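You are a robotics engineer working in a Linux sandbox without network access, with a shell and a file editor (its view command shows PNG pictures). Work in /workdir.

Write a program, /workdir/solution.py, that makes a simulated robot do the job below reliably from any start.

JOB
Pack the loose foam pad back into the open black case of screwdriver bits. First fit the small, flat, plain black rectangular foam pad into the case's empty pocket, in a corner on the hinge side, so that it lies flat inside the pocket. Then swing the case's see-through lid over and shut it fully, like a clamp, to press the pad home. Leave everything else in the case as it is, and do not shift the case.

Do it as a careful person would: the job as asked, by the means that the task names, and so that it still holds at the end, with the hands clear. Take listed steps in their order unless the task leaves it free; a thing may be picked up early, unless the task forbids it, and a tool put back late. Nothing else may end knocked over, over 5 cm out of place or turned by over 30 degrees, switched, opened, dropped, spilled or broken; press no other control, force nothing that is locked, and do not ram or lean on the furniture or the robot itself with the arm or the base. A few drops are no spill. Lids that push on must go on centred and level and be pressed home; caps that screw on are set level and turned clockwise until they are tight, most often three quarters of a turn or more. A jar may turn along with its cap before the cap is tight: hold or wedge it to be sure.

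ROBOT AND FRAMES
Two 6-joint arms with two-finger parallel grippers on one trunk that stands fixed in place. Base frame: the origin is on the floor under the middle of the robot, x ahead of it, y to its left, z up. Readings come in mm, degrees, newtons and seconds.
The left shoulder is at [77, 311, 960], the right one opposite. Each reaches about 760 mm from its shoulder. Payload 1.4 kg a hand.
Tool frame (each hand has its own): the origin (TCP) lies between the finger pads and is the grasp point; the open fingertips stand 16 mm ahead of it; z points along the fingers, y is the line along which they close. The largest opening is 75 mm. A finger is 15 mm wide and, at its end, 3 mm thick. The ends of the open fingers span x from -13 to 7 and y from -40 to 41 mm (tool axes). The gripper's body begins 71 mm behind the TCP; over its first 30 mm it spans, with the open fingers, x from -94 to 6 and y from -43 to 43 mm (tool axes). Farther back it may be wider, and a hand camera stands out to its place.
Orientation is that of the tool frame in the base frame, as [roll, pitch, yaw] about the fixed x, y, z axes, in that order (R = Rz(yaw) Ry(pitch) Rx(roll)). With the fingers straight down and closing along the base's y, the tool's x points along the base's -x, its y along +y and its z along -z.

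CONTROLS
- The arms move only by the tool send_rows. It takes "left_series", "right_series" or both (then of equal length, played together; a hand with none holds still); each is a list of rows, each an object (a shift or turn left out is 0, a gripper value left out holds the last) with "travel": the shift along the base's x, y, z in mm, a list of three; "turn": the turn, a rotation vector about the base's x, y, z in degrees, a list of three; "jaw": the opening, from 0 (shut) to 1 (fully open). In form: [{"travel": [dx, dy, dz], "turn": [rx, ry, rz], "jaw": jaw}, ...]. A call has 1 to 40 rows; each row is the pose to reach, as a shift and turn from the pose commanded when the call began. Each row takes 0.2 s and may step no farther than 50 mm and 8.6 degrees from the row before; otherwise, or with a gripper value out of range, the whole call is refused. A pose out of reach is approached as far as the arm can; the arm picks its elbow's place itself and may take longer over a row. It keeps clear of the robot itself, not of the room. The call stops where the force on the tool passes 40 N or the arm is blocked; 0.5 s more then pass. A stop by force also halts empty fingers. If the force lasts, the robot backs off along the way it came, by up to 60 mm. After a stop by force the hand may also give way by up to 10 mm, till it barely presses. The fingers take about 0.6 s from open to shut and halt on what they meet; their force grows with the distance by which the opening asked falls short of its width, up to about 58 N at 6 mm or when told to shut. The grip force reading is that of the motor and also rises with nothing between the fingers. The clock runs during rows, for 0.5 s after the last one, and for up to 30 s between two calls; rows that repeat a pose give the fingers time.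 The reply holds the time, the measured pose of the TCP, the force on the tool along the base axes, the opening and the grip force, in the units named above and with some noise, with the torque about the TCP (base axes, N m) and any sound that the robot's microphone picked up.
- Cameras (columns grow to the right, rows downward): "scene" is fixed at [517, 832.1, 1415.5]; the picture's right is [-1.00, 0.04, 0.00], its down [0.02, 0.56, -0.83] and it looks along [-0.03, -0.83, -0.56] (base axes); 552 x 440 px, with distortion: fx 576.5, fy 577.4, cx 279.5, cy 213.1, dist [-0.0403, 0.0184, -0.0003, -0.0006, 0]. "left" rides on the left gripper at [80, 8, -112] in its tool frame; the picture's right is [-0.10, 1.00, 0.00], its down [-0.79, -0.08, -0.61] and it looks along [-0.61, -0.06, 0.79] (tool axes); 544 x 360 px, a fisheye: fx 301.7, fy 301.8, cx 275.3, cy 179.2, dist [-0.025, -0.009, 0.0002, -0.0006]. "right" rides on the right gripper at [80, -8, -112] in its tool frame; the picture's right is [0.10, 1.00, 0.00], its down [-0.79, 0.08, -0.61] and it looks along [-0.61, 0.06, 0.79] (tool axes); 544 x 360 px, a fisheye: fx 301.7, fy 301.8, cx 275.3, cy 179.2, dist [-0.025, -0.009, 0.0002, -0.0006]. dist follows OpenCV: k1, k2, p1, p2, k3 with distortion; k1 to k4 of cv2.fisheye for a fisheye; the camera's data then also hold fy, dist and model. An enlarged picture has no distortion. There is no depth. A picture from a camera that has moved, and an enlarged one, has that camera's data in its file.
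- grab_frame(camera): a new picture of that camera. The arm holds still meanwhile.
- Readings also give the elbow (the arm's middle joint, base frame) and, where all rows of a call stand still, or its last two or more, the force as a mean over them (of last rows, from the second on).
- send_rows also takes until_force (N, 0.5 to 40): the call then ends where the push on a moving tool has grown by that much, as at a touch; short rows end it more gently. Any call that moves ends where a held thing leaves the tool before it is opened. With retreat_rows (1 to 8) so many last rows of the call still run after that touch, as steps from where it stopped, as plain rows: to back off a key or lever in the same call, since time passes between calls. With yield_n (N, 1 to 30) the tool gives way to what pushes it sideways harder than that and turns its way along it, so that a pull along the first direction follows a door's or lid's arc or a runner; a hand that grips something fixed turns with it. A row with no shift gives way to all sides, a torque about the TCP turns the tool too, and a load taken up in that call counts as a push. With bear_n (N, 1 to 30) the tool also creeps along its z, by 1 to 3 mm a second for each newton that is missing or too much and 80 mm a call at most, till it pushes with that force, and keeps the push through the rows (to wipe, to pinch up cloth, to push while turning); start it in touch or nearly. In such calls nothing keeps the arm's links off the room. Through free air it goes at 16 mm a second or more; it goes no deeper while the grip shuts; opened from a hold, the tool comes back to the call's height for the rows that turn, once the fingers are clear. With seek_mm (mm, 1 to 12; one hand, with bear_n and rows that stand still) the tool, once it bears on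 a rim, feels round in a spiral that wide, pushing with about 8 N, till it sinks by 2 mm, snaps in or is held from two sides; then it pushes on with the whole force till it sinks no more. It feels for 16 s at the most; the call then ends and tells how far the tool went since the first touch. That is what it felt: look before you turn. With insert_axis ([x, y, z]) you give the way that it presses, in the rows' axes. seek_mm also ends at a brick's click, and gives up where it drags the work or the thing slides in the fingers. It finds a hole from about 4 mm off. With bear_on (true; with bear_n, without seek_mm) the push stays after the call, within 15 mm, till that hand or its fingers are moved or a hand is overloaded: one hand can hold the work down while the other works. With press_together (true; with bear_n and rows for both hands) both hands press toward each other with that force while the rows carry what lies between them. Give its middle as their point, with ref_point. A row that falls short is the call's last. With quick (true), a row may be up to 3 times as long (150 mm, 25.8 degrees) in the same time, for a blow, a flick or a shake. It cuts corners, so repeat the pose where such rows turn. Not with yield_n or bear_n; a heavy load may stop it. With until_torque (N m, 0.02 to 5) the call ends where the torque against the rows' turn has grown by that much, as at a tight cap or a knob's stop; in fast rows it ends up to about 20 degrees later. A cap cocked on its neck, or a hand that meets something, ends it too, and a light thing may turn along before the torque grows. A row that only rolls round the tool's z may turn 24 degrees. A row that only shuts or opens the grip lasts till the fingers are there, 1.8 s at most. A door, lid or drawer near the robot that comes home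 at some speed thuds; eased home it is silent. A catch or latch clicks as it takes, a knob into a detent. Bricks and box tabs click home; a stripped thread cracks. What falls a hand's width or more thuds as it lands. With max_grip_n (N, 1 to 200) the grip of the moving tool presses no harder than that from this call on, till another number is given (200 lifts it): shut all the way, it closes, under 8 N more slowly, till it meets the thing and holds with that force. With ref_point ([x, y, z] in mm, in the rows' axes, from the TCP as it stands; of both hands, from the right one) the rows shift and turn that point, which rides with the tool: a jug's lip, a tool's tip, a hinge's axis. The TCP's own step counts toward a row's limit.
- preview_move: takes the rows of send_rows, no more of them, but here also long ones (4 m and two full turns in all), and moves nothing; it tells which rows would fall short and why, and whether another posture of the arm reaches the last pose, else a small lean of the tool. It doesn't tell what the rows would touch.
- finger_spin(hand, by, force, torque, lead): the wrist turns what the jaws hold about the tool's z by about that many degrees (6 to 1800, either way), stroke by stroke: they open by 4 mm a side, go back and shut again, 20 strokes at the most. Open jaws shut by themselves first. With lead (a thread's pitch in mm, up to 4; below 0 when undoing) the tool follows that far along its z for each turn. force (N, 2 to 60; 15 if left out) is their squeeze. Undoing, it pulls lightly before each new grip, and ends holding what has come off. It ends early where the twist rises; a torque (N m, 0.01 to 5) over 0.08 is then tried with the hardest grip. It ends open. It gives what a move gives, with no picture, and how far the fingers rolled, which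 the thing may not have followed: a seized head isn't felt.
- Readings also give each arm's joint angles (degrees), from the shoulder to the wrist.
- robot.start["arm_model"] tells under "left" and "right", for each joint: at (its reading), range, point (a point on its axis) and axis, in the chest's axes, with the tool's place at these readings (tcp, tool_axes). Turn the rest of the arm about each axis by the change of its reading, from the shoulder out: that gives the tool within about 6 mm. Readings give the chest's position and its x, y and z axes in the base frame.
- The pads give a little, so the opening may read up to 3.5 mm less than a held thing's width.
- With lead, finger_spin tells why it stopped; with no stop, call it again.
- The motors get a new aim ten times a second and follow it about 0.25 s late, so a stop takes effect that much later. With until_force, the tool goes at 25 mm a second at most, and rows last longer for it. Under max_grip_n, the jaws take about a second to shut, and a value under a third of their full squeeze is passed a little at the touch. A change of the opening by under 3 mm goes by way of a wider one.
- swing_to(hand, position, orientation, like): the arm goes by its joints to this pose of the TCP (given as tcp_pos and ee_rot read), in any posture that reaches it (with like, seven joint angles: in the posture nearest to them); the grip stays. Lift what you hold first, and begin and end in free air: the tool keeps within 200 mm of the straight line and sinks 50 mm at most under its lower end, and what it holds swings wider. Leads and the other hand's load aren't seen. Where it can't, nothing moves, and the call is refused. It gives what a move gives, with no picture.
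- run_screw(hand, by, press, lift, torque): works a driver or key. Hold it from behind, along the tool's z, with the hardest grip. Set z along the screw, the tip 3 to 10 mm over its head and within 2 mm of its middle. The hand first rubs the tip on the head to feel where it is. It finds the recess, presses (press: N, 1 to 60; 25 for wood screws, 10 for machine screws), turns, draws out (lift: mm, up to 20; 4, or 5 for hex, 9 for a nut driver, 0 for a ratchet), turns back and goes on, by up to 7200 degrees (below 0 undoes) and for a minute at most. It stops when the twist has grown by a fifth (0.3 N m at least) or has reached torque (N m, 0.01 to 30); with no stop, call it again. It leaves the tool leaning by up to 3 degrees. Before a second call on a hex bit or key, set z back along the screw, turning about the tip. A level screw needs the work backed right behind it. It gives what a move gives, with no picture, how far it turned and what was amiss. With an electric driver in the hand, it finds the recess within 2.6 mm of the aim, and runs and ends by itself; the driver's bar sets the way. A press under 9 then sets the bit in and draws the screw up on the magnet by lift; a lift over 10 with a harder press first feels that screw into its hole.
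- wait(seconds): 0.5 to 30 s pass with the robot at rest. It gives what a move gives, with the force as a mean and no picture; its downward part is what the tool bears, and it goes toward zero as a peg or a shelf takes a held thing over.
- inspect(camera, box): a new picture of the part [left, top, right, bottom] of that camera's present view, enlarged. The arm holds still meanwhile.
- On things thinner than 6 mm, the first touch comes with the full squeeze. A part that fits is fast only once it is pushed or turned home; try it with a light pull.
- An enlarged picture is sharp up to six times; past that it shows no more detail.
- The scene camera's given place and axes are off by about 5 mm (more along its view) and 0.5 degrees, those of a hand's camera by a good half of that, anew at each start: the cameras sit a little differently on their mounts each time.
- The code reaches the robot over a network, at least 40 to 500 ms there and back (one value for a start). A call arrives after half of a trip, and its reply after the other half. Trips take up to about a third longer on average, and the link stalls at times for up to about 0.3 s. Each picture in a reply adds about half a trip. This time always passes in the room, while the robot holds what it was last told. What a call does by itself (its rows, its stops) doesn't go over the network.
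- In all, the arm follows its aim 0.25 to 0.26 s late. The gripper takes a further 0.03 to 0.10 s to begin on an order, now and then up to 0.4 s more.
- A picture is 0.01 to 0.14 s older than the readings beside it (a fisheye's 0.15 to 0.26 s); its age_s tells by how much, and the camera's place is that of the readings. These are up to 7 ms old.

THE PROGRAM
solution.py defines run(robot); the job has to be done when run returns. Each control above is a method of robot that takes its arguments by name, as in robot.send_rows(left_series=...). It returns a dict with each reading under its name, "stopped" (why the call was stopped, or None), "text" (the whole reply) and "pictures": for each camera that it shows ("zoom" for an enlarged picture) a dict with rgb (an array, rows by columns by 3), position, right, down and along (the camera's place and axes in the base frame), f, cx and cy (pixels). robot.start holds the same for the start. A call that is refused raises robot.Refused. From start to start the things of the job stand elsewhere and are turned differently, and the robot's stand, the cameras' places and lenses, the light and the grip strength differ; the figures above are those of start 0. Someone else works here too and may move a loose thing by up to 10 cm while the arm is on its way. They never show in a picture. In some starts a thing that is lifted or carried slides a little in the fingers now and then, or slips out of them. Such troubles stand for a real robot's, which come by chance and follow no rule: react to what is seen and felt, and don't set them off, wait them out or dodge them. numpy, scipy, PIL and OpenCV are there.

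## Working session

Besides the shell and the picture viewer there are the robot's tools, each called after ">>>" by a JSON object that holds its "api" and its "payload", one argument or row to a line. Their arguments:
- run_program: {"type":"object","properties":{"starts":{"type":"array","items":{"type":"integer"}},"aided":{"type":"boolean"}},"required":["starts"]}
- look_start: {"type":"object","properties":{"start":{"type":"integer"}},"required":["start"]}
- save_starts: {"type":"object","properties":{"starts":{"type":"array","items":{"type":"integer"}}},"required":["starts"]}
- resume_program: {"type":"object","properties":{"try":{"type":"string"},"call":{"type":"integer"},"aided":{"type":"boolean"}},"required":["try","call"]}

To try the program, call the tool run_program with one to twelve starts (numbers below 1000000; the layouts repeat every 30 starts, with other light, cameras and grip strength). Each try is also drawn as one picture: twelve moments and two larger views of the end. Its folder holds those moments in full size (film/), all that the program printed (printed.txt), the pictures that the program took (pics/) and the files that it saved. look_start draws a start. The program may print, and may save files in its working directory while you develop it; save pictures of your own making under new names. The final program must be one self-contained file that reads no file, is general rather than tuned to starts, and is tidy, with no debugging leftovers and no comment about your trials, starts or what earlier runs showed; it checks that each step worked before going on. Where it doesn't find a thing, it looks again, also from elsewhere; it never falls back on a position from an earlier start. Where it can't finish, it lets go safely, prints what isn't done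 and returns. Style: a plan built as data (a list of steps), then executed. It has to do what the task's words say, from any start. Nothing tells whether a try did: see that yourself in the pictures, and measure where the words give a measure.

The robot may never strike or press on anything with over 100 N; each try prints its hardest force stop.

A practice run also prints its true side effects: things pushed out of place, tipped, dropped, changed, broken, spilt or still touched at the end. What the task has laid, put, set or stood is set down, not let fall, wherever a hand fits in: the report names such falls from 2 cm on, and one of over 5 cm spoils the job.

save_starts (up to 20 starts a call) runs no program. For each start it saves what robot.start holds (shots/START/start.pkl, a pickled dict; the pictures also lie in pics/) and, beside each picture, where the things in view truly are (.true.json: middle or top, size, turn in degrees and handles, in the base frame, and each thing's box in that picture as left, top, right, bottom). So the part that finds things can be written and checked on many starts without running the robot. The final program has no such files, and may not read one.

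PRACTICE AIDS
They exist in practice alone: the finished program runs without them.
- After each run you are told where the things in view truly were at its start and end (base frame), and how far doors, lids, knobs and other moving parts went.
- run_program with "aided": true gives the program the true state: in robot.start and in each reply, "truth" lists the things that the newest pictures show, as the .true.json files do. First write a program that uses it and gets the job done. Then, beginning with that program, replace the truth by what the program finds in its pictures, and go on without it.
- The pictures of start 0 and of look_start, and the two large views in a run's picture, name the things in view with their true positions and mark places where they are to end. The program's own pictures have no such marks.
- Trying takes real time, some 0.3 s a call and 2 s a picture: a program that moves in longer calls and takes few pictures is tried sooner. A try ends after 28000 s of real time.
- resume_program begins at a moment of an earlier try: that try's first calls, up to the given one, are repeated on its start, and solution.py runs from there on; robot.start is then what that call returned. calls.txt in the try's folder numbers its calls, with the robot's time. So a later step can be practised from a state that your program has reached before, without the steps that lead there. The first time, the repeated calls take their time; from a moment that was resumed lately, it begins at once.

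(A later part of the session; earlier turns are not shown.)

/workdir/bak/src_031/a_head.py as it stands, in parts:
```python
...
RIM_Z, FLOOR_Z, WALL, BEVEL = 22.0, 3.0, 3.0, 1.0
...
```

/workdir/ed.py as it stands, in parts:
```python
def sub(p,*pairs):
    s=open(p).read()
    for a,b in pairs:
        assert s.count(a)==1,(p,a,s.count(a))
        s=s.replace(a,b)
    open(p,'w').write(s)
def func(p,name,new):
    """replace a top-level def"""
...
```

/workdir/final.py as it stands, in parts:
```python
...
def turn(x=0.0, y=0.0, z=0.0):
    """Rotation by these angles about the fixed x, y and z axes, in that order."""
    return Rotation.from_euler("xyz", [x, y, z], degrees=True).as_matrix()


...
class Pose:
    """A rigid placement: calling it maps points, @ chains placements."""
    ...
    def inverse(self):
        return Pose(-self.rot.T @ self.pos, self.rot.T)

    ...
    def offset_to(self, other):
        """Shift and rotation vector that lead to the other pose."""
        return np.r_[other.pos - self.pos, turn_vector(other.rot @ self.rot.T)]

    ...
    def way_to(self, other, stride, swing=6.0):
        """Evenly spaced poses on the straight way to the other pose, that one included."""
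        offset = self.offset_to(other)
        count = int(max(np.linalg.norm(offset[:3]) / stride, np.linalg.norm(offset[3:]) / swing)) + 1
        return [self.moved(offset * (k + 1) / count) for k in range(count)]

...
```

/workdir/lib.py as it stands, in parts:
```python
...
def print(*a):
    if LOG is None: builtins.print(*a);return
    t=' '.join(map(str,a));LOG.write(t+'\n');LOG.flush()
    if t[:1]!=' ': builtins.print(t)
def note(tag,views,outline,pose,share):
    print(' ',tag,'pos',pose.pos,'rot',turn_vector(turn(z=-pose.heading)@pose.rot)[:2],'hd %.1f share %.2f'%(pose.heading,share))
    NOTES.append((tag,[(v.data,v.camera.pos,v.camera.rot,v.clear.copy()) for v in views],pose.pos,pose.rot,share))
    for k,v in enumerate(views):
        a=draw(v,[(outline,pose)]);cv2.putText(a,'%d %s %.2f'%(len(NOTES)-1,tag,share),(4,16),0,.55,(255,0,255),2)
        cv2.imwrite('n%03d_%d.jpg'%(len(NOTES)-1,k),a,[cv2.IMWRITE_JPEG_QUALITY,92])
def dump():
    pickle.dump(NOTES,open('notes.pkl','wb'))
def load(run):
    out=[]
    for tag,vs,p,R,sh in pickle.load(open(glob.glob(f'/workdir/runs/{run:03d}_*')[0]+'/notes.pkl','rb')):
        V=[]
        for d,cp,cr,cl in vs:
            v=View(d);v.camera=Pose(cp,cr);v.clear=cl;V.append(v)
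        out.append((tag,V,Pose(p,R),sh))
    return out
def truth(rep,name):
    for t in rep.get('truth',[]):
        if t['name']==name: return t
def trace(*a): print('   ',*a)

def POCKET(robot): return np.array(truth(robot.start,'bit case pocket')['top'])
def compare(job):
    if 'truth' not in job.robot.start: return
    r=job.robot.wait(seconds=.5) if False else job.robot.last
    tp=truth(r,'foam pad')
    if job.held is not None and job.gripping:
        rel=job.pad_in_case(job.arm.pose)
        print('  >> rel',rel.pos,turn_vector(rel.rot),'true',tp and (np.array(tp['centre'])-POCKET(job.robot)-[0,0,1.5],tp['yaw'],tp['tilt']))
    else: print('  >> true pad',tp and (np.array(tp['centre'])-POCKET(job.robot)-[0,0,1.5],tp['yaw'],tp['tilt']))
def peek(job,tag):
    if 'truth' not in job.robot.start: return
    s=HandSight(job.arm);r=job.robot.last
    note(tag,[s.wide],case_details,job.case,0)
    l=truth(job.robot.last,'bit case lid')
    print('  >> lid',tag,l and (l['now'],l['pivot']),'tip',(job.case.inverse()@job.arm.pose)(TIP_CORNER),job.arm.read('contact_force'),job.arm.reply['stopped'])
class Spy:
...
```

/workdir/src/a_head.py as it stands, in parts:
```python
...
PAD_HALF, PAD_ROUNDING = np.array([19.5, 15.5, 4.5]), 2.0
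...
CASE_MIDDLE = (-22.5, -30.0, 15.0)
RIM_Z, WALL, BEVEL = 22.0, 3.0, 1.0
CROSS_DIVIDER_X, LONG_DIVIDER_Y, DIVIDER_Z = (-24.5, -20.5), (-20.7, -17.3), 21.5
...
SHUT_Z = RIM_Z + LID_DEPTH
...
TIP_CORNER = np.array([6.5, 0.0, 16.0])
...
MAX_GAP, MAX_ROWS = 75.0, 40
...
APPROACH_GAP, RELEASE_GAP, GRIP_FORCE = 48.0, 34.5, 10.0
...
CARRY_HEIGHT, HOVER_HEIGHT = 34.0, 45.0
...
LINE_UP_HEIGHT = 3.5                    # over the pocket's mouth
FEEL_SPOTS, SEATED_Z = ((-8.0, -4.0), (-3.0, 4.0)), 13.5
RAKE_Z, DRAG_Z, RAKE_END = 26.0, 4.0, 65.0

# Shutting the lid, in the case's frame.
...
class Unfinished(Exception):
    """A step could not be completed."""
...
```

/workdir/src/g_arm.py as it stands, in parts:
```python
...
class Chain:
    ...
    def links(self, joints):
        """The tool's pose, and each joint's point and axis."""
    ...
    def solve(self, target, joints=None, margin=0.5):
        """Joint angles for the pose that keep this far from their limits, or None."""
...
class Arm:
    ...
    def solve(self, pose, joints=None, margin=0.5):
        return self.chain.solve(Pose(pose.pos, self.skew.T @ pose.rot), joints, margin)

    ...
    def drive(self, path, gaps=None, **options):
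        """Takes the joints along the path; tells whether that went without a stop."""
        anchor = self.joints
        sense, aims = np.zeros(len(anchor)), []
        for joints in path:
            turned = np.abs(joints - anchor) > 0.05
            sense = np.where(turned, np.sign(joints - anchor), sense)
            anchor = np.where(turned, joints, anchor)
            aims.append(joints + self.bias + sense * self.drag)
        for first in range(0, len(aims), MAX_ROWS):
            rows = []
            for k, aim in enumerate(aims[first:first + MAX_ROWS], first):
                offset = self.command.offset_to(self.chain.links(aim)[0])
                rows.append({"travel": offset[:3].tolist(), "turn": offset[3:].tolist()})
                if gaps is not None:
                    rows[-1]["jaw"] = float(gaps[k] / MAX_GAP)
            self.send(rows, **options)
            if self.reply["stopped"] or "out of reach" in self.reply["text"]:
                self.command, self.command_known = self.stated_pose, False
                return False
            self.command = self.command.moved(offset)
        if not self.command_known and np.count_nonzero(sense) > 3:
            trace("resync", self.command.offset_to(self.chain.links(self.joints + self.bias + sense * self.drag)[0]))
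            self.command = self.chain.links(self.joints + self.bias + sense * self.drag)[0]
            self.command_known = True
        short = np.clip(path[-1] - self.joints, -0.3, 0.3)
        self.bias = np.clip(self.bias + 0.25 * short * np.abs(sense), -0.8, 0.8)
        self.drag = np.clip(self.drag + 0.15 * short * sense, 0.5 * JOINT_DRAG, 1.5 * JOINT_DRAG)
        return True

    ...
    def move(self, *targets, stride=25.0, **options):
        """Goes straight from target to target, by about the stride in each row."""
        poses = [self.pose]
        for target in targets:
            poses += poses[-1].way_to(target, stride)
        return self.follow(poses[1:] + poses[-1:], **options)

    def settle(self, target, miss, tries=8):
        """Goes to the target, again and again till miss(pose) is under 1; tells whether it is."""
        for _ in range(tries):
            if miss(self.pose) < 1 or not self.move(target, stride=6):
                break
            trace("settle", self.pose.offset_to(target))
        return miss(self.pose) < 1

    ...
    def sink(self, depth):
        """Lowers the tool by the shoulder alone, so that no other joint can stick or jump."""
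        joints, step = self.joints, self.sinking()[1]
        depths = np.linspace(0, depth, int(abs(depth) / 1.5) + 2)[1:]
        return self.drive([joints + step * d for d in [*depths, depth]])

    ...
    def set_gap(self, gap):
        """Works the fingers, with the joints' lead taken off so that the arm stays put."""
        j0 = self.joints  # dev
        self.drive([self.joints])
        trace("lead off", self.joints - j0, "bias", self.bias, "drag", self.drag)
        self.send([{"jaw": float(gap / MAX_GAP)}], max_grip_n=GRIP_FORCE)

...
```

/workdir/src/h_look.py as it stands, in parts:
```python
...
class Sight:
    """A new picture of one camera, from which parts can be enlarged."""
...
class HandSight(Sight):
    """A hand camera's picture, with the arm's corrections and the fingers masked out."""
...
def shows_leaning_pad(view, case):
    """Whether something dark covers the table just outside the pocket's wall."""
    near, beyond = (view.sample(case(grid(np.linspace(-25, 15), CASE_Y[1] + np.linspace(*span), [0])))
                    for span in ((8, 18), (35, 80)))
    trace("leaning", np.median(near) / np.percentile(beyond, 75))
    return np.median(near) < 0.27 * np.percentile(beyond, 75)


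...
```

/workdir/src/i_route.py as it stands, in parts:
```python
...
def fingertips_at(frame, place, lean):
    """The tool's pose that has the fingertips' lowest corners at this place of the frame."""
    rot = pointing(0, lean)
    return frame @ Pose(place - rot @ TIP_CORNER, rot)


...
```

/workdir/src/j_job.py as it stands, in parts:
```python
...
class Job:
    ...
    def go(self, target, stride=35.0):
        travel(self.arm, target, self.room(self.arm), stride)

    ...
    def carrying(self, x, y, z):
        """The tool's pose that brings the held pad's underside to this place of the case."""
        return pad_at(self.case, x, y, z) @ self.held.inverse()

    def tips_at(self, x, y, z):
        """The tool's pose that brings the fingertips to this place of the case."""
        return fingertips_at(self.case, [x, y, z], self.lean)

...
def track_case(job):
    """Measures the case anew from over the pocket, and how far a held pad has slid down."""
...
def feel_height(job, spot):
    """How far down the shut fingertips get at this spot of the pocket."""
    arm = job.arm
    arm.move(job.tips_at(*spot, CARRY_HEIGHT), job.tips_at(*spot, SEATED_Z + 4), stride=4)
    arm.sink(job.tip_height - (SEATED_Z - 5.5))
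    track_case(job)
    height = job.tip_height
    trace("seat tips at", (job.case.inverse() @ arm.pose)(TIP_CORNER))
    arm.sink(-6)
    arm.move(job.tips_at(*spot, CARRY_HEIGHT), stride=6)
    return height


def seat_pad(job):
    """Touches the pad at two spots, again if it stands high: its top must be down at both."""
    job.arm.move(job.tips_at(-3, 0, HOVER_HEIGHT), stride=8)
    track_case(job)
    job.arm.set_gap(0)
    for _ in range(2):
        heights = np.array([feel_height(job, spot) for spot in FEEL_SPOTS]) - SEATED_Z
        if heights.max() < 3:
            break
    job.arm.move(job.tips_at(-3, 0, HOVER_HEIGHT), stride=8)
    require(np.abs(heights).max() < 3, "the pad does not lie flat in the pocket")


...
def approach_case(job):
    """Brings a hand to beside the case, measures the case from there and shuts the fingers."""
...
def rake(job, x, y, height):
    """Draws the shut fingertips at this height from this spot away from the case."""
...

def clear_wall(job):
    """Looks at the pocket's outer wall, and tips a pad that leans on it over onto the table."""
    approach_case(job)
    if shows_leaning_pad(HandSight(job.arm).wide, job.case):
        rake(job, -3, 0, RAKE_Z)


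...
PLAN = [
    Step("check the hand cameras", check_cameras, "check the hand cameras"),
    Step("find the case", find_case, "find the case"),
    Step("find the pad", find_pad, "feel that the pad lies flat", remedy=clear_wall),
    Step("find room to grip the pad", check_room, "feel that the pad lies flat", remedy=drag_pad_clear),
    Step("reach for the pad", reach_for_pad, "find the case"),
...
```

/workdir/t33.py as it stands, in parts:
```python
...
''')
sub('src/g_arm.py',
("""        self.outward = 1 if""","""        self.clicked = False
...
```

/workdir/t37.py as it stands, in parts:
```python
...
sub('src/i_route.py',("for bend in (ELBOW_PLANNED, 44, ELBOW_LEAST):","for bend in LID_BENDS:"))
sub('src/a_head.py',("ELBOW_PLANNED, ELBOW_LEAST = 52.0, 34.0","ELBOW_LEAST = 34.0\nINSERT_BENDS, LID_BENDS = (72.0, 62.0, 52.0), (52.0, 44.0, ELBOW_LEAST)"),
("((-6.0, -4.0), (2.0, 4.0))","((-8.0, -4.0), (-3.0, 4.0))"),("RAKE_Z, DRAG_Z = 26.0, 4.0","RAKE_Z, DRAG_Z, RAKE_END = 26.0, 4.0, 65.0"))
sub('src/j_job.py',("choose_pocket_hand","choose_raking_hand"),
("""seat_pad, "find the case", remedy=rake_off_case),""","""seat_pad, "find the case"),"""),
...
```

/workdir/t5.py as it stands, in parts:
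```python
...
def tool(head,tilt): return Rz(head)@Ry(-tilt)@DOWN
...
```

View /workdir/runs/038_start41/film.png

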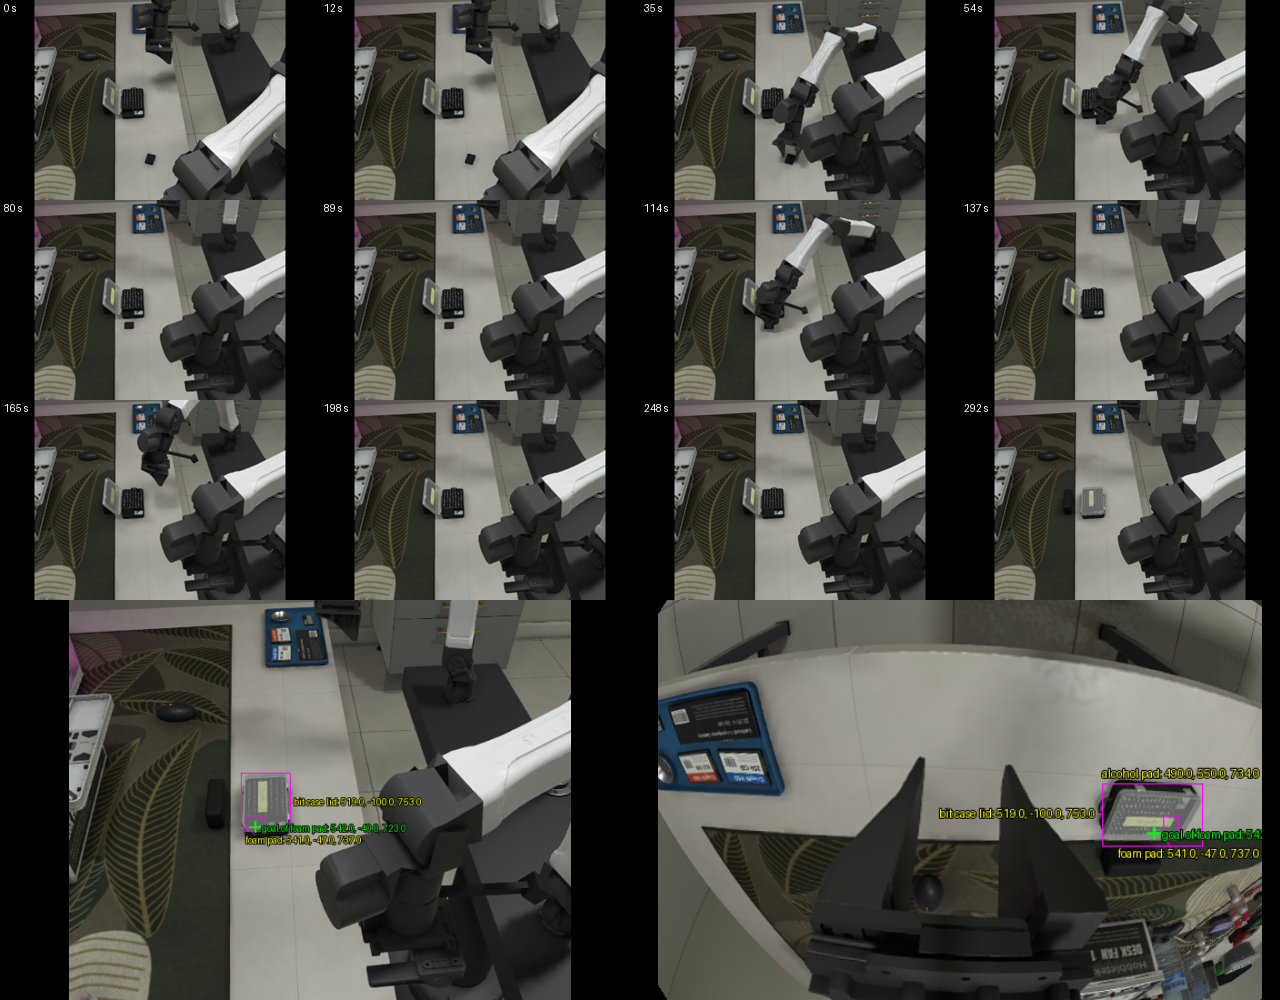

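```bash
cd /workdir; grep -H 'left the tool' runs/*/log.txt | cut -c1-330; echo; grep -H 'slipped out\|do not hold' runs/*/log.txt | grep -v '^runs/038' | cut -c1-200; ls -d runs/* | wc -l; grep -c . /dev/null; sed -n 183,193p runs/038_start33/log.txt | cut -c1-200; tail -20 runs/038_start33/calls.txt | cut -c1-250
```

```text
runs/020_start2/log.txt:  !! send_rows stopped in row 3 (right hand): the held thing left the tool; the commanded pose is now the measured one ['stopped in row 3 (right hand): the held thing left the tool; the commanded pose is now the measured one']
runs/020_start2/log.txt:  !! send_rows stopped in row 1 (right hand): the held thing left the tool; the commanded pose is now the measured one ['stopped in row 1 (right hand): the held thing left the tool; the commanded pose is now the measured one']
runs/020_start3/log.txt:  !! send_rows stopped in row 5 (left hand): the held thing left the tool; the commanded pose is now the measured one ['stopped in row 5 (left hand): the held thing left the tool; the commanded pose is now the measured one']
runs/020_start3/log.txt:  !! send_rows stopped in row 18 (left hand): the held thing left the tool; the commanded pose is now the measured one ['stopped in row 18 (left hand): the held thing left the tool; the commanded pose is now the measured one']
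runs/020_start3/log.txt:find the pad: the left arm was stopped (stopped in row 18 (left hand): the held thing left the tool; the commanded pose is now the measured one)
runs/024_start22/log.txt:  !! send_rows stopped in row 25 (right hand): the held thing left the tool; the commanded pose is now the measured one [] t 91.7 [([482.9, -20.5, 775.9], 19.2)] {'name': 'foam pad', 'centre': [484.0, -21.0, 724.0], 'size': [31.0, 39.0, 9.0], 'yaw': 92.0, 'tilt': 0, 'foot_top_z': [720.0, 729.0]}
runs/024_start22/log.txt:bring the pad to the case: the right arm was stopped (stopped in row 25 (right hand): the held thing left the tool; the commanded pose is now the measured one)
runs/024_start28/log.txt:  !! send_rows stopped in row 9 (left hand): the held thing left the tool; the commanded pose is now the measured one [] t 118.9 [([483.2, 49.4, 776.5], 19.7)] {'name': 'foam pad', 'centre': [483.0, 48.0, 724.0], 'size': [31.0, 39.0, 9.0], 'yaw': 89.0, 'tilt': 0, 'foot_top_z': [720.0, 729.0]}
runs/030_start29/log.txt:  !! send_rows stopped in row 1 (right hand): the held thing left the tool; the commanded pose is now the measured one [] t 84.9 [([351.6, -201.2, 898.5], 0.1)] {'name': 'foam pad', 'centre': [327.0, -219.0, 724.0], 'size': [31.0, 39.0, 9.0], 'yaw': -3.0, 'tilt': 0, 'foot_top_z': [720.0, 729.0]}
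runs/030_start29/log.txt:find the pad: the right arm was stopped (stopped in row 1 (right hand): the held thing left the tool; the commanded pose is now the measured one)
runs/036_start57/log.txt:  !! send_rows stopped in row 3 (left hand): the held thing left the tool; the commanded pose is now the measured one [] t 72.4 [([531.3, -49.9, 781.8], 19.8)] None
runs/038_start41/log.txt:  !! send_rows stopped in row 9 (right hand): the held thing left the tool; the commanded pose is now the measured one [] t 128.3 [([540.8, -37.0, 776.6], 20.3)] {'name': 'foam pad', 'centre': [541.0, -46.0, 737.0], 'size': [31.0, 39.0, 9.0], 'yaw': 90.0, 'tilt': 136, 'foot_top_z': [723.0, 751.0]}

runs/024_start28/log.txt:lower the pad into the pocket: the pad has slipped out
runs/024_start28/log.txt:bring the pad to the case: the pad has slipped out
runs/025_start12/log.txt:bring the pad to the case: the pad has slipped out
runs/025_start13/log.txt:bring the pad to the case: the pad has slipped out
runs/025_start19/log.txt:bring the pad to the case: the pad has slipped out
runs/025_start22/log.txt:bring the pad to the case: the pad has slipped out
runs/025_start24/log.txt:bring the pad to the case: the pad has slipped out
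runs/025_start26/log.txt:bring the pad to the case: the pad has slipped out
runs/030_start0/log.txt:bring the pad to the case: the pad has slipped out
runs/030_start19/log.txt:bring the pad to the case: the pad has slipped out
runs/030_start21/log.txt:bring the pad to the case: the pad has slipped out
runs/030_start26/log.txt:bring the pad to the case: the pad has slipped out
runs/030_start29/log.txt:bring the pad to the case: the pad has slipped out
runs/030_start6/log.txt:bring the pad to the case: the pad has slipped out
runs/036_start57/log.txt:lower the pad into the pocket: the pad has slipped out
runs/036_start57/log.txt:bring the pad to the case: the pad has slipped out
122
0
    leaning 0.56179684
    == feel that the pad lies flat seat_pad
  track case pos [503.11 -89.91 717.43] rot [-0.33 -2.13] hd -1.0 share 0.87
  >> true pad (array([ 8. ,  3. , 21.5]), 28.0, 88)
    lead off [ 0.07 -0.14  0.17 -0.07 -0.07  0.06] bias [-0.06 -0.23  0.38 -0.37 -0.04 -0.01] drag [0.19 0.86 0.32 0.3  0.16 0.31]
  track case pos [501.18 -89.04 715.79] rot [ 0.15 -0.58] hd 0.1 share 0.87
  >> true pad (array([10. ,  4. , 21.5]), 37.0, 84)
    seat tips at [-13.04   2.79  47.81]
feel that the pad lies flat: row 1 steps farther than a row can; nothing moved
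    == find the case find_case
find the case: row 1 steps farther than a row can; nothing moved
213 348.0 s send_rows
214 351.6 s send_rows
215 352.6 s send_rows
216 353.7 s send_rows
217 353.9 s grab_frame
218 354.2 s inspect
219 354.6 s grab_frame
220 356.5 s inspect
221 361.6 s send_rows
222 365.1 s send_rows
223 365.3 s grab_frame
224 368.3 s send_rows
225 368.5 s grab_frame
226 368.9 s inspect
227 370.0 s send_rows
228 370.9 s send_rows
229 373.9 s send_rows
230 380.2 s send_rows
231 380.4 s grab_frame
232 380.7 s inspect
```

```bash
cd /workdir; cat t13.py; cat ed.py; cat show.py; cat devsol.py
```

```text
from lib import *
import time
for s in range(30):
    st=pickle.load(open(f'shots/{s}/start.pkl','rb'));T={t['name']:t for t in json.load(open(f'shots/{s}/pics/000_scene.true.json'))['things']}
    class R: start=st
    arms=[Arm(R,'right'),Arm(R,'left')]
    case=Pose(np.array(T['bit case pocket']['top'])-[0,0,3]);pad=Pose(T['foam pad']['centre'],turn(z=T['foam pad']['yaw']+90))
    t=time.time()
    try:
        a,lean,p,d=choose_grip(arms,pad,case,0);x=''
        if not d:
            b,l2,p2,d2=choose_grip(arms,pad_at(case,*RELAY_PLACE),case,0);x=(b.side,l2,d2)
        print(s,case.pos[:2],pad.pos[:2],a.side,lean,round(p.heading),d,x,[(a.side,l) for a,l in [choose_lid_hand(arms,case)]])
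    except Unfinished as e: print(s,e)
def sub(p,*pairs):
    s=open(p).read()
    for a,b in pairs:
        assert s.count(a)==1,(p,a,s.count(a))
        s=s.replace(a,b)
    open(p,'w').write(s)
def func(p,name,new):
    """replace a top-level def"""
    import re
    s=open(p).read()
    m=re.search(r'^(def|class) %s\b.*?(?=^\S|\Z)'%name,s[:],re.S|re.M) if 0 else None
    i=re.search(r'^(def|class) %s\b'%name,s,re.M).start()
    j=re.search(r'\n\n\n(?=\S)|\n*\Z',s[i:]).start()+i
    open(p,'w').write(s[:i]+new.strip('\n')+s[j:])
import sys,glob,cv2,pickle
from mont import mont
ims=[]
size=int(sys.argv[1])
for spec in sys.argv[2:]:
    run,start,tags=spec.split(':')
    d='runs/%03d_start%s'%(int(run),start)
    N=[n[0] for n in pickle.load(open(d+'/notes.pkl','rb'))]
    for t in tags.split(','):
        if t[0].isdigit():
            x,_,y=t.partition('-');sel=range(int(x),int(y or x)+1)
        else: sel=[i for i,n in enumerate(N) if n.startswith(t)]
        for i in sel: ims+=[cv2.imread(f) for f in sorted(glob.glob(d+'/n%03d_*.jpg'%i))[-1:]]
mont(ims,min(len(ims),max(1,1640//size)),'pics/a.png',size)
import sys;sys.path.insert(0,'/workdir')
import lib
def run(robot):
    lib.LOG=open('log.txt','w')
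    try: lib.run(lib.Spy(robot))
    finally: lib.dump()
```

```bash
cd /workdir; cat > t47.py <<'E'
from lib import *
seen=set()
for s in range(30):
    st=pickle.load(open(f'shots/{s}/start.pkl','rb'));T={t['name']:t for t in json.load(open(f'shots/{s}/pics/000_scene.true.json'))['things']}
    class R: start=st
    arms=[Arm(R,'right'),Arm(R,'left')]
    case=Pose(np.array(T['bit case pocket']['top'])-[0,0,3])
    key=tuple(np.round(case.pos[:2],-1))
    if key in seen: continue
    seen.add(key)
    print(s,case.pos)
    for a in arms:
        for h in (90,-90):
            out=[]
            for lean in (5,12,20,28,36):
                b=[];j=None
                for pl in ((-3,0,60),(-3,-12,23),(-3,12,23),(-3,75,50),(-3,75,12)):
                    j=a.solve(fingertips_at(case@Pose(pl,turn(z=h)),[0,0,0],lean),j,4)
                    if j is None: b=[0];break
                    b.append(j[ELBOW])
                out.append(int(min(b)))
            print('   ',a.side,h,out)
E
python t47.py
```

```text
0 [592. -40. 720.]
    right 90 [0, 0, 0, 0, 0]
    right -90 [0, 0, 0, 0, 0]
    left 90 [0, 0, 0, 0, 0]
    left -90 [0, 0, 0, 0, 0]
1 [542. -40. 720.]
    right 90 [0, 0, 0, 0, 34]
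    right -90 [0, 0, 0, 0, 0]
    left 90 [0, 0, 0, 0, 0]
    left -90 [0, 0, 0, 0, 27]
3 [492. -90. 720.]
    right 90 [19, 44, 58, 68, 75]
    right -90 [0, 0, 0, 0, 0]
    left 90 [0, 0, 0, 0, 0]
    left -90 [0, 0, 0, 0, 46]
5 [542. -90. 720.]
    right 90 [0, 0, 0, 38, 51]
    right -90 [0, 0, 0, 0, 0]
    left 90 [0, 0, 0, 0, 0]
    left -90 [0, 0, 0, 0, 0]
6 [542.  10. 720.]
    right 90 [0, 0, 0, 0, 0]
    right -90 [0, 0, 0, 0, 0]
    left 90 [0, 0, 0, 0, 0]
    left -90 [0, 0, 0, 33, 48]
7 [492. -40. 720.]
    right 90 [0, 0, 38, 54, 66]
    right -90 [0, 0, 0, 0, 0]
    left 90 [0, 0, 0, 0, 0]
    left -90 [0, 0, 29, 50, 63]
13 [592.  10. 720.]
    right 90 [0, 0, 0, 0, 0]
    right -90 [0, 0, 0, 0, 0]
    left 90 [0, 0, 0, 0, 0]
    left -90 [0, 0, 0, 0, 0]
16 [592. -90. 720.]
    right 90 [0, 0, 0, 0, 0]
    right -90 [0, 0, 0, 0, 0]
    left 90 [0, 0, 0, 0, 0]
    left -90 [0, 0, 0, 0, 0]
19 [492.  10. 720.]
    right 90 [0, 0, 0, 30, 51]
    right -90 [0, 0, 0, 0, 0]
    left 90 [0, 0, 0, 0, 0]
    left -90 [0, 38, 54, 65, 74]
```

```bash
cd /workdir; grep -h -o "{'name': '[a-z ]*bit'[^}]*}" -r runs/0*/log.txt | head -3; python - <<'E'
import json,glob
seen=0
for f in glob.glob('/workdir/shots/*/pics/*.true.json'):
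    T=json.load(open(f))['things']
    P=[t for t in T if t['name']=='bit case pocket']
    B=[t for t in T if t['name'].endswith(' bit') or 'pick' in t['name'] or 'magnet' in t['name']]
    if P and len(B)>8:
        print(f,P[0]);[print(b) for b in B[:14]];break
E
ls runs/038_start41; ls runs/038_start41/pics | tail -5
```

```text
/workdir/shots/2/pics/000_scene.true.json {'name': 'bit case pocket', 'top': [542.0, -40.0, 723.0], 'size': [30.0, 38.0], 'yaw': -90.0}
{'name': 'square bit', 'centre': [483.0, -155.0, 737.0], 'size': [4.0, 4.0, 28.0], 'yaw': -90.0, 'tilt': 0, 'foot_top_z': [723.0, 751.0], 'box': [279, 390, 283, 399]}
{'name': 'square bit', 'centre': [483.0, -147.0, 737.0], 'size': [4.0, 4.0, 28.0], 'yaw': -90.0, 'tilt': 0, 'foot_top_z': [723.0, 751.0], 'box': [282, 384, 285, 394]}
{'name': 'flat bit', 'centre': [483.0, -163.0, 737.0], 'size': [4.0, 4.0, 28.0], 'yaw': -90.0, 'tilt': 0, 'foot_top_z': [723.0, 751.0], 'box': [277, 395, 280, 405]}
{'name': 'square bit', 'centre': [483.0, -139.0, 737.0], 'size': [4.0, 4.0, 28.0], 'yaw': -90.0, 'tilt': 0, 'foot_top_z': [723.0, 751.0], 'box': [284, 379, 287, 388]}
{'name': 'flat bit', 'centre': [483.0, -171.0, 737.0], 'size': [4.0, 4.0, 28.0], 'yaw': -90.0, 'tilt': 0, 'foot_top_z': [723.0, 751.0], 'box': [274, 401, 278, 411]}
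{'name': 'hex bit', 'centre': [483.0, -131.0, 737.0], 'size': [4.0, 4.0, 28.0], 'yaw': -90.0, 'tilt': 0, 'foot_top_z': [723.0, 751.0], 'box': [287, 374, 289, 383]}
{'name': 'hex bit', 'centre': [483.0, -123.0, 737.0], 'size': [4.0, 4.0, 28.0], 'yaw': -90.0, 'tilt': 0, 'foot_top_z': [723.0, 751.0], 'box': [289, 368, 292, 378]}
{'name': 'hex bit', 'centre': [483.0, -115.0, 737.0], 'size': [4.0, 4.0, 28.0], 'yaw': -90.0, 'tilt': 0, 'foot_top_z': [723.0, 751.0], 'box': [291, 363, 294, 373]}
{'name': 'star bit', 'centre': [483.0, -107.0, 737.0], 'size': [4.0, 4.0, 28.0], 'yaw': -90.0, 'tilt': 0, 'foot_top_z': [723.0, 751.0], 'box': [294, 358, 296, 368]}
{'name': 'star bit', 'centre': [483.0, -99.0, 737.0], 'size': [4.0, 4.0, 28.0], 'yaw': -90.0, 'tilt': 0, 'foot_top_z': [723.0, 751.0], 'box': [295, 354, 299, 363]}
{'name': 'square bit', 'centre': [495.0, -155.0, 737.0], 'size': [4.0, 4.0, 28.0], 'yaw': -90.0, 'tilt': 0, 'foot_top_z': [723.0, 751.0], 'box': [289, 393, 293, 402]}
{'name': 'square bit', 'centre': [495.0, -147.0, 737.0], 'size': [4.0, 4.0, 28.0], 'yaw': -90.0, 'tilt': 0, 'foot_top_z': [723.0, 751.0], 'box': [291, 387, 294, 397]}
{'name': 'flat bit', 'centre': [495.0, -163.0, 737.0], 'size': [4.0, 4.0, 28.0], 'yaw': -90.0, 'tilt': 0, 'foot_top_z': [723.0, 751.0], 'box': [287, 398, 290, 408]}
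calls.txt
film
film.png
log.txt
n000_0.jpg
n001_0.jpg
n002_0.jpg
n003_0.jpg
n004_0.jpg
n005_0.jpg
n006_0.jpg
n007_0.jpg
n008_0.jpg
n009_0.jpg
n010_0.jpg
n011_0.jpg
n012_0.jpg
n013_0.jpg
n013_1.jpg
n014_0.jpg
n014_1.jpg
n015_0.jpg
n016_0.jpg
n017_0.jpg
n018_0.jpg
n019_0.jpg
n020_0.jpg
n021_0.jpg
n022_0.jpg
n023_0.jpg
n024_0.jpg
n025_0.jpg
n026_0.jpg
n026_1.jpg
n027_0.jpg
n028_0.jpg
n029_0.jpg
n030_0.jpg
n031_0.jpg
n032_0.jpg
n033_0.jpg
n034_0.jpg
n035_0.jpg
n036_0.jpg
n037_0.jpg
n038_0.jpg
n039_0.jpg
n040_0.jpg
n041_0.jpg
n042_0.jpg
n043_0.jpg
n044_0.jpg
n045_0.jpg
n046_0.jpg
n046_1.jpg
n047_0.jpg
n047_1.jpg
n048_0.jpg
n048_1.jpg
n049_0.jpg
n050_0.jpg
n051_0.jpg
n052_0.jpg
n053_0.jpg
notes.pkl
pics
printed.txt
solution.py
192_zoom.png
195_right.json
195_right.png
200_right.json
200_right.png
```

```bash
cd /workdir; python show.py 540 38:41:track\ case 2>&1 | tail -1; python - <<'E'
import pickle
N=[n[0] for n in pickle.load(open('/workdir/runs/038_start41/notes.pkl','rb'))]
print(list(enumerate(N)))
N=[n[0] for n in pickle.load(open('/workdir/runs/038_start33/notes.pkl','rb'))]
print([(i,n) for i,n in enumerate(N) if 'case' in n or 'drop' in n])
E
```

```text
[(0, 'fingers'), (1, 'fingers'), (2, 'spot case'), (3, 'spot pad'), (4, 'fingers'), (5, 'spot pad'), (6, 'fingers'), (7, 'track pad'), (8, 'track pad'), (9, 'track pad'), (10, 'track pad'), (11, 'track pad'), (12, 'spot case'), (13, 'track case'), (14, 'track case'), (15, 'dropped'), (16, 'spot case'), (17, 'spot pad'), (18, 'fingers'), (19, 'spot pad'), (20, 'fingers'), (21, 'track pad'), (22, 'track pad'), (23, 'track pad'), (24, 'track pad'), (25, 'spot case'), (26, 'track case'), (27, 'spot case'), (28, 'spot pad'), (29, 'spot pad'), (30, 'spot pad'), (31, 'spot pad'), (32, 'spot pad'), (33, 'spot pad'), (34,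 'spot pad'), (35, 'spot pad'), (36, 'spot pad'), (37, 'spot pad'), (38, 'spot pad'), (39, 'spot pad'), (40, 'spot pad'), (41, 'spot pad'), (42, 'spot pad'), (43, 'spot pad'), (44, 'fingers'), (45, 'spot case'), (46, 'track case'), (47, 'track case'), (48, 'track case'), (49, 'spot case'), (50, 'fingers'), (51, 'spot case'), (52, 'behind'), (53, 'swept')]
[(2, 'spot case'), (11, 'spot case'), (12, 'track case'), (13, 'track case'), (14, 'dropped'), (15, 'spot case'), (33, 'spot case'), (34, 'track case'), (35, 'track case'), (36, 'track case'), (37, 'track case'), (38, 'track case'), (39, 'spot case'), (57, 'spot case'), (58, 'track case'), (59, 'track case'), (60, 'track case'), (61, 'spot case'), (79, 'spot case'), (80, 'track case'), (81, 'track case')]
```

```bash
cd /workdir; python show.py 540 38:41:45,46 38:33:33,34,36,59
```

```text
(no output)
```

View /workdir/pics/a.png

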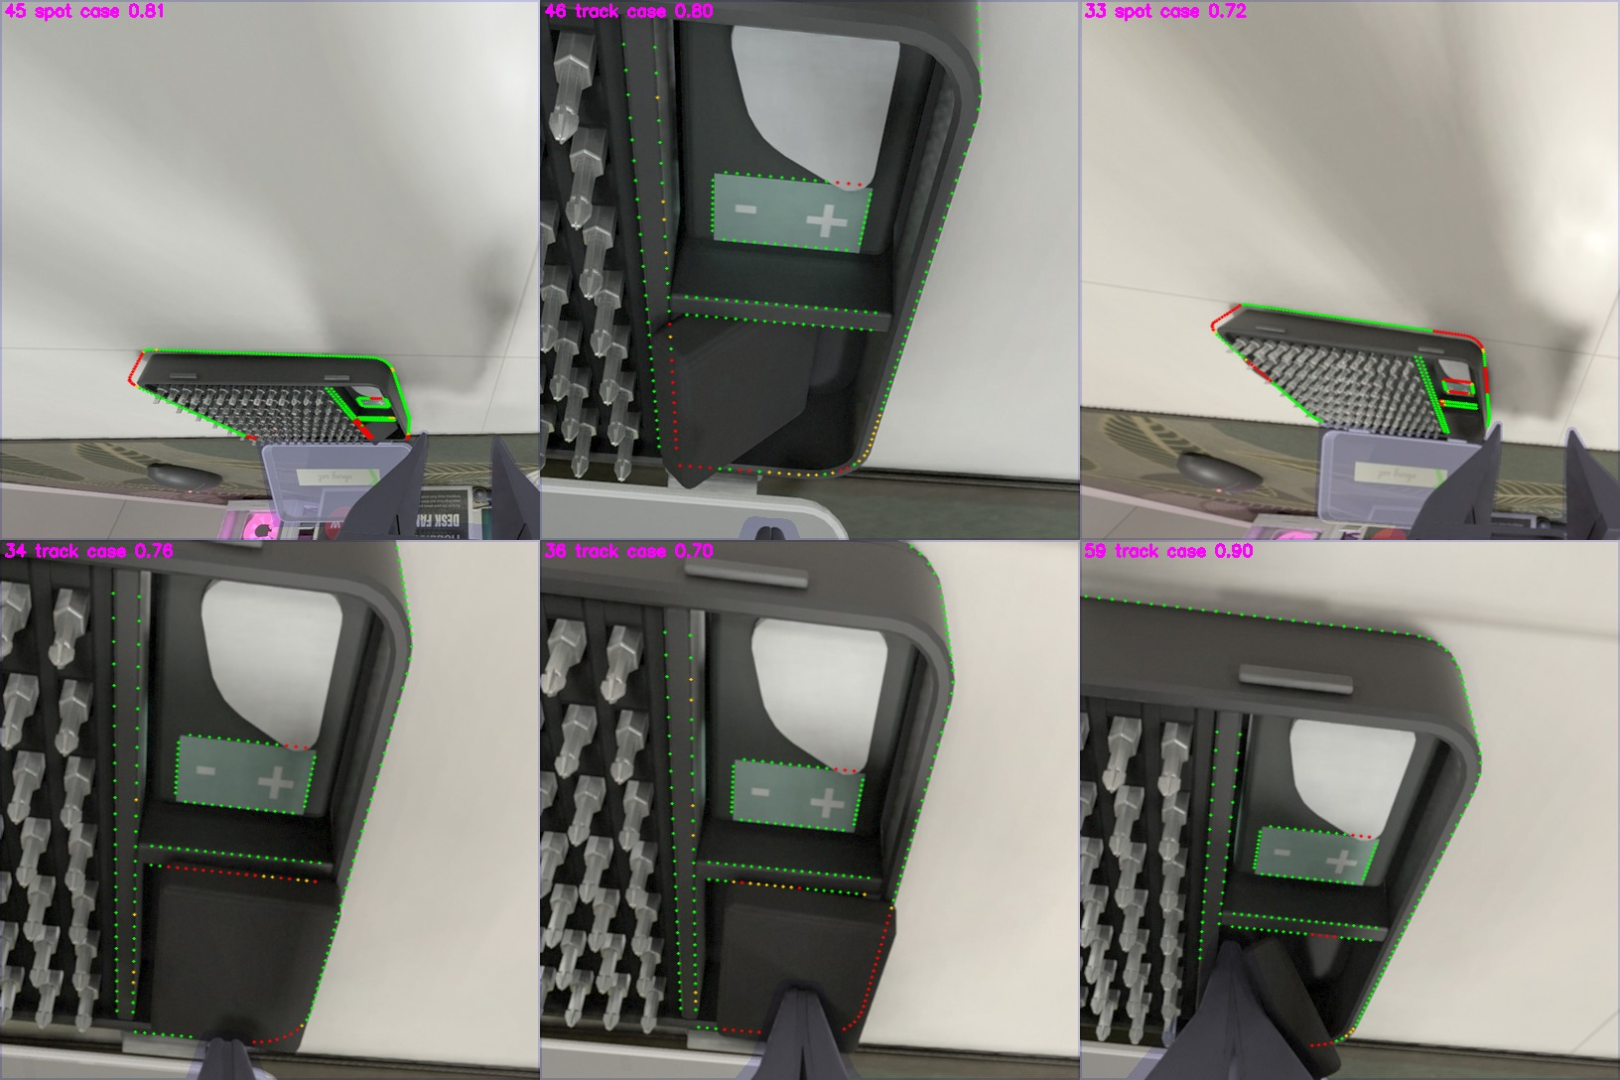

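```bash
cd /workdir; cp -r src bak/src_038; grep -h 'seat tips' runs/03[78]*/log.txt | cut -c1-60 | tr -s ' ' | paste - - ; grep -h 'seat tips' runs/03[3-6]*/log.txt | sed 's/.*\[//; s/\]//' | python -c "
import sys,numpy as np
a=np.array([[float(x) for x in l.split()] for l in sys.stdin]);print(len(a),np.percentile(a[:,2],[0,2,10,50,90,98,100]))"; grep -n 'seat\|dropped (\|true pad' runs/038_start{57,44,50}/log.txt | grep -B1 'seat tips' | cut -c1-150
```

```text
 seat tips at [-11.65 -3.41 12.89]	 seat tips at [-4.21 2.23 13. ]
 seat tips at [-8.92 -4.21 13.25]	 seat tips at [-3.37 -0.75 13.06]
 seat tips at [-7.99 -1.62 13.15]	 seat tips at [-5.97 0.64 13.31]
 seat tips at [-11.42 -4.44 13.43]	 seat tips at [-5.19 2.71 13.64]
 seat tips at [ 1.07 -11.08 23.6 ]	 seat tips at [-4.55 4.25 32.12]
 seat tips at [-8.31 0.1 32.05]	 seat tips at [-7.52 -1.83 31.69]
 seat tips at [ -3.21 -13.27 11.63]	 seat tips at [-5.74 -7.24 4.57]
 seat tips at [-13.04 2.79 47.81]	 seat tips at [-10.08 -6.47 13.3 ]
 seat tips at [-4.86 0.99 13.62]	 seat tips at [ 0.09 4.62 16.38]
 seat tips at [-0.21 7.22 13.53]	 seat tips at [-10.93 -5.67 8.45]
 seat tips at [-6.14 0.35 7.29]	 seat tips at [-8.63 -4.85 13.88]
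 seat tips at [-4.27 3.53 13.84]	 seat tips at [-11.41 -5.51 8.9 ]
 seat tips at [-6.03 -0.24 7.97]	 seat tips at [-12.22 -6.05 7.29]
 seat tips at [-6.74 1.01 8.8 ]	 seat tips at [-8.98 -3.51 13.45]
 seat tips at [-4.86 2.79 13.92]	 seat tips at [-9.66 -6.7 6.12]
 seat tips at [-6.6 1.65 7.56]	 seat tips at [-9.04 -3.19 13.42]
 seat tips at [-3.22 1. 13.5 ]	
72 [12.38   12.5794 13.03   13.62   14.098  14.5822 14.67  ]
runs/038_start57/log.txt:90:  >> true pad (array([ 6. , 52. , -0.5]), -92.0, 0)
runs/038_start57/log.txt:91:    seat tips at [-9.66 -6.7   6.12]
runs/038_start57/log.txt:93:  >> true pad (array([ 6. , 52. , -0.5]), -92.0, 0)
runs/038_start57/log.txt:94:    seat tips at [-6.6   1.65  7.56]
--
runs/038_start57/log.txt:156:  >> true pad (array([-1. , -1. ,  2.5]), -90.0, 0)
runs/038_start57/log.txt:157:    seat tips at [-9.04 -3.19 13.42]
runs/038_start57/log.txt:159:  >> true pad (array([-1. , -1. ,  2.5]), -90.0, 0)
runs/038_start57/log.txt:160:    seat tips at [-3.22  1.   13.5 ]
--
runs/038_start44/log.txt:76:  >> true pad (array([-3. , 76. , -0.5]), -85.0, 180)
runs/038_start44/log.txt:77:    seat tips at [-10.93  -5.67   8.45]
runs/038_start44/log.txt:79:  >> true pad (array([-3. , 76. , -0.5]), -85.0, 180)
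runs/038_start44/log.txt:80:    seat tips at [-6.14  0.35  7.29]
--
runs/038_start44/log.txt:149:  >> true pad (array([-1. ,  1. ,  2.5]), -89.0, 180)
runs/038_start44/log.txt:150:    seat tips at [-8.63 -4.85 13.88]
runs/038_start44/log.txt:152:  >> true pad (array([-1. ,  1. ,  2.5]), -89.0, 180)
runs/038_start44/log.txt:153:    seat tips at [-4.27  3.53 13.84]
--
runs/038_start50/log.txt:180:  >> true pad (array([-1. , 20. , 21.5]), -91.0, 0)
runs/038_start50/log.txt:181:    seat tips at [-11.41  -5.51   8.9 ]
runs/038_start50/log.txt:183:  >> true pad (array([-1. , 52. , -0.5]), 90.0, 180)
runs/038_start50/log.txt:184:    seat tips at [-6.03 -0.24  7.97]
--
runs/038_start50/log.txt:215:  >> true pad None
runs/038_start50/log.txt:216:    seat tips at [-12.22  -6.05   7.29]
runs/038_start50/log.txt:218:  >> true pad None
runs/038_start50/log.txt:219:    seat tips at [-6.74  1.01  8.8 ]
--
runs/038_start50/log.txt:280:  >> true pad (array([-1. ,  0. ,  2.5]), 90.0, 180)
runs/038_start50/log.txt:281:    seat tips at [-8.98 -3.51 13.45]
runs/038_start50/log.txt:283:  >> true pad (array([-1. ,  0. ,  2.5]), 90.0, 180)
runs/038_start50/log.txt:284:    seat tips at [-4.86  2.79 13.92]
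```

```bash
cd /workdir; python - <<'E'
from ed import *
sub('src/a_head.py',
 ("FEEL_SPOTS, SEATED_Z = ((-8.0, -4.0), (-3.0, 4.0)), 13.5\nRAKE_Z, DRAG_Z, RAKE_END = 26.0, 4.0, 65.0\n",
  "FEEL_SPOTS, SEATED_Z, SEATED_WITHIN = ((-8.0, -4.0), (-3.0, 4.0)), 13.5, 2.0\n\n"
  "# Getting a fallen pad back, in the case's frame.\n"
  "RAKE_Z, DRAG_Z, RAKE_END = 26.0, 4.0, 65.0\n"
  "PINCH_SPOT, PINCH_Z, PINCH_GAP = (-2.0, 9.5), 26.5, 54.0\n"
  "PINCHED_PLACE = (-50.0, 55.0)\n"),
 ("RIM_Z, WALL, BEVEL = 22.0, 3.0, 1.0","FLOOR_Z, RIM_Z, WALL, BEVEL = 3.0, 22.0, 3.0, 1.0"))
sub('src/g_arm.py',
 ("""            aims.append(joints + self.bias + sense * self.drag)
        for first in range(0, len(aims), MAX_ROWS):
            rows = []
            for k, aim in enumerate(aims[first:first + MAX_ROWS], first):
                offset = self.command.offset_to(self.chain.links(aim)[0])
                rows.append({"travel": offset[:3].tolist(), "turn": offset[3:].tolist()})
                if gaps is not None:
                    rows[-1]["jaw"] = float(gaps[k] / MAX_GAP)
""","""            aims.append(self.chain.links(joints + self.bias + sense * self.drag)[0])
        lead_in = self.command.way_to(aims[0], 48, 8.4)[:-1]
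        aims = lead_in + aims
        for first in range(0, len(aims), MAX_ROWS):
            rows = []
            for k, aim in enumerate(aims[first:first + MAX_ROWS], first - len(lead_in)):
                offset = self.command.offset_to(aim)
                rows.append({"travel": offset[:3].tolist(), "turn": offset[3:].tolist()})
                if gaps is not None and k >= 0:
                    rows[-1]["jaw"] = float(gaps[k] / MAX_GAP)
"""))
sub('src/j_job.py',
 ("    arm.sink(job.tip_height - (SEATED_Z - 5.5))\n",
  "    if job.tip_height < RIM_Z:\n        arm.sink(job.tip_height - (SEATED_Z - 5.5))\n"),
 ("        if heights.max() < 3:\n            break\n","        if not SEATED_WITHIN < heights.max() < RIM_Z - SEATED_Z:\n            break\n"),
 ("np.abs(heights).max() < 3,","np.abs(heights).max() < SEATED_WITHIN,"),
 ('"""Touches the pad at two spots, again if it stands high: its top must be down at both."""',
  '"""Touches the pad at two spots, again if it sits a little high: its top must be down at both."""'),
 ("remedy=clear_wall","remedy=clear_rim"))
func('src/j_job.py','clear_wall','''
def pinch_out(job):
    """Shuts the fingers just over the pocket's rim, and lays what they catch on the table."""
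    arm = job.arm
    job.go(job.tips_at(*PINCH_SPOT, HOVER_HEIGHT), stride=12)
    arm.set_gap(PINCH_GAP)
    for height in (SHUT_Z, PINCH_Z):
        track_case(job)
        aim = job.tips_at(*PINCH_SPOT, height)
        arm.settle(aim, lambda tool: np.abs(tool.pos - aim.pos).max(), tries=3)
    trace("pinch at", (job.case.inverse() @ arm.pose)(TIP_CORNER))
    arm.set_gap(0)
    trace("pinch gap", arm.gap)
    compare(job)
    arm.move(job.tips_at(*PINCH_SPOT, PINCH_Z + 30), stride=6)
    if arm.gap > PAD_HALF[2]:
        on_edge = arm.gap < PAD_HALF[1] + PAD_HALF[2]
        x, y, z = *PINCHED_PLACE, PINCH_Z - (FLOOR_Z if on_edge else RIM_Z)
        arm.move(job.tips_at(x, y, PINCH_Z + 30), job.tips_at(x, y, z), stride=8)
        arm.set_gap(RELEASE_GAP)
        arm.move(job.tips_at(x, y + 30, z), job.tips_at(x, y + 25, HOVER_HEIGHT), stride=5)     # tips it flat
        peek(job, "pinched")
        compare(job)


def clear_rim(job):
    """Tips a pad that leans on the case over onto the table, or lifts one off the pocket's rim."""
    approach_case(job)
    if shows_leaning_pad(HandSight(job.arm).wide, job.case):
        rake(job, -3, 0, RAKE_Z)
    else:
        pinch_out(job)
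''')
E
cat > dropsol.py <<'E'
import sys;sys.path.insert(0,'/workdir')
import lib,os,json
import numpy as np
class Stop(Exception): pass
def take():
    for i,v in enumerate(json.load(open('/workdir/drops.json'))):
        try: os.close(os.open(f'/workdir/locks/{i}',os.O_CREAT|os.O_EXCL));return v
        except FileExistsError: pass
def run(robot):
    lib.LOG=open('log.txt','w');spec=take();lib.print('drop at',spec)
    orig=lib.lower_pad;done=[]
    def dropping(job):
        if done: return orig(job)
        done.append(1);arm=job.arm
        for place in ((-3,62,34),(spec[0],spec[1],34)):
            arm.move(job.carrying(*place),stride=8);lib.track_case(job)
        arm.settle(job.carrying(*place),lambda t:np.abs(t.pos-job.carrying(*place).pos).max()/.7,3)
        arm.set_gap(40);arm.set_gap(0)
        s=lib.HandSight(arm);lib.note('dropped',[s.wide],lib.case_details,job.case,0)
        s=lib.Sight(job.robot,'scene');t=lib.truth(job.robot.last,'foam pad')
        lib.print('dropped',t and (np.array(t['centre'])-lib.POCKET(job.robot)+[0,0,3],t['yaw'],t['tilt']))
        if spec[2]: raise Stop
        raise lib.Unfinished('dropped on purpose')
    lib.PLAN[:]=[s._replace(action=dropping) if s.action is orig else s for s in lib.PLAN]
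    try: lib.run(lib.Spy(robot))
    except Stop: pass
    finally: lib.dump()
E
echo '[[0,-5,0],[0,6,0],[-5,4,0],[0,11,0],[-2,15,0],[0,0,0],[-4,0,0],[1,-9,0]]' > drops.json; rm -f locks/*; cp dropsol.py solution.py; python -c "import lib"
```

```text
(no output)
```

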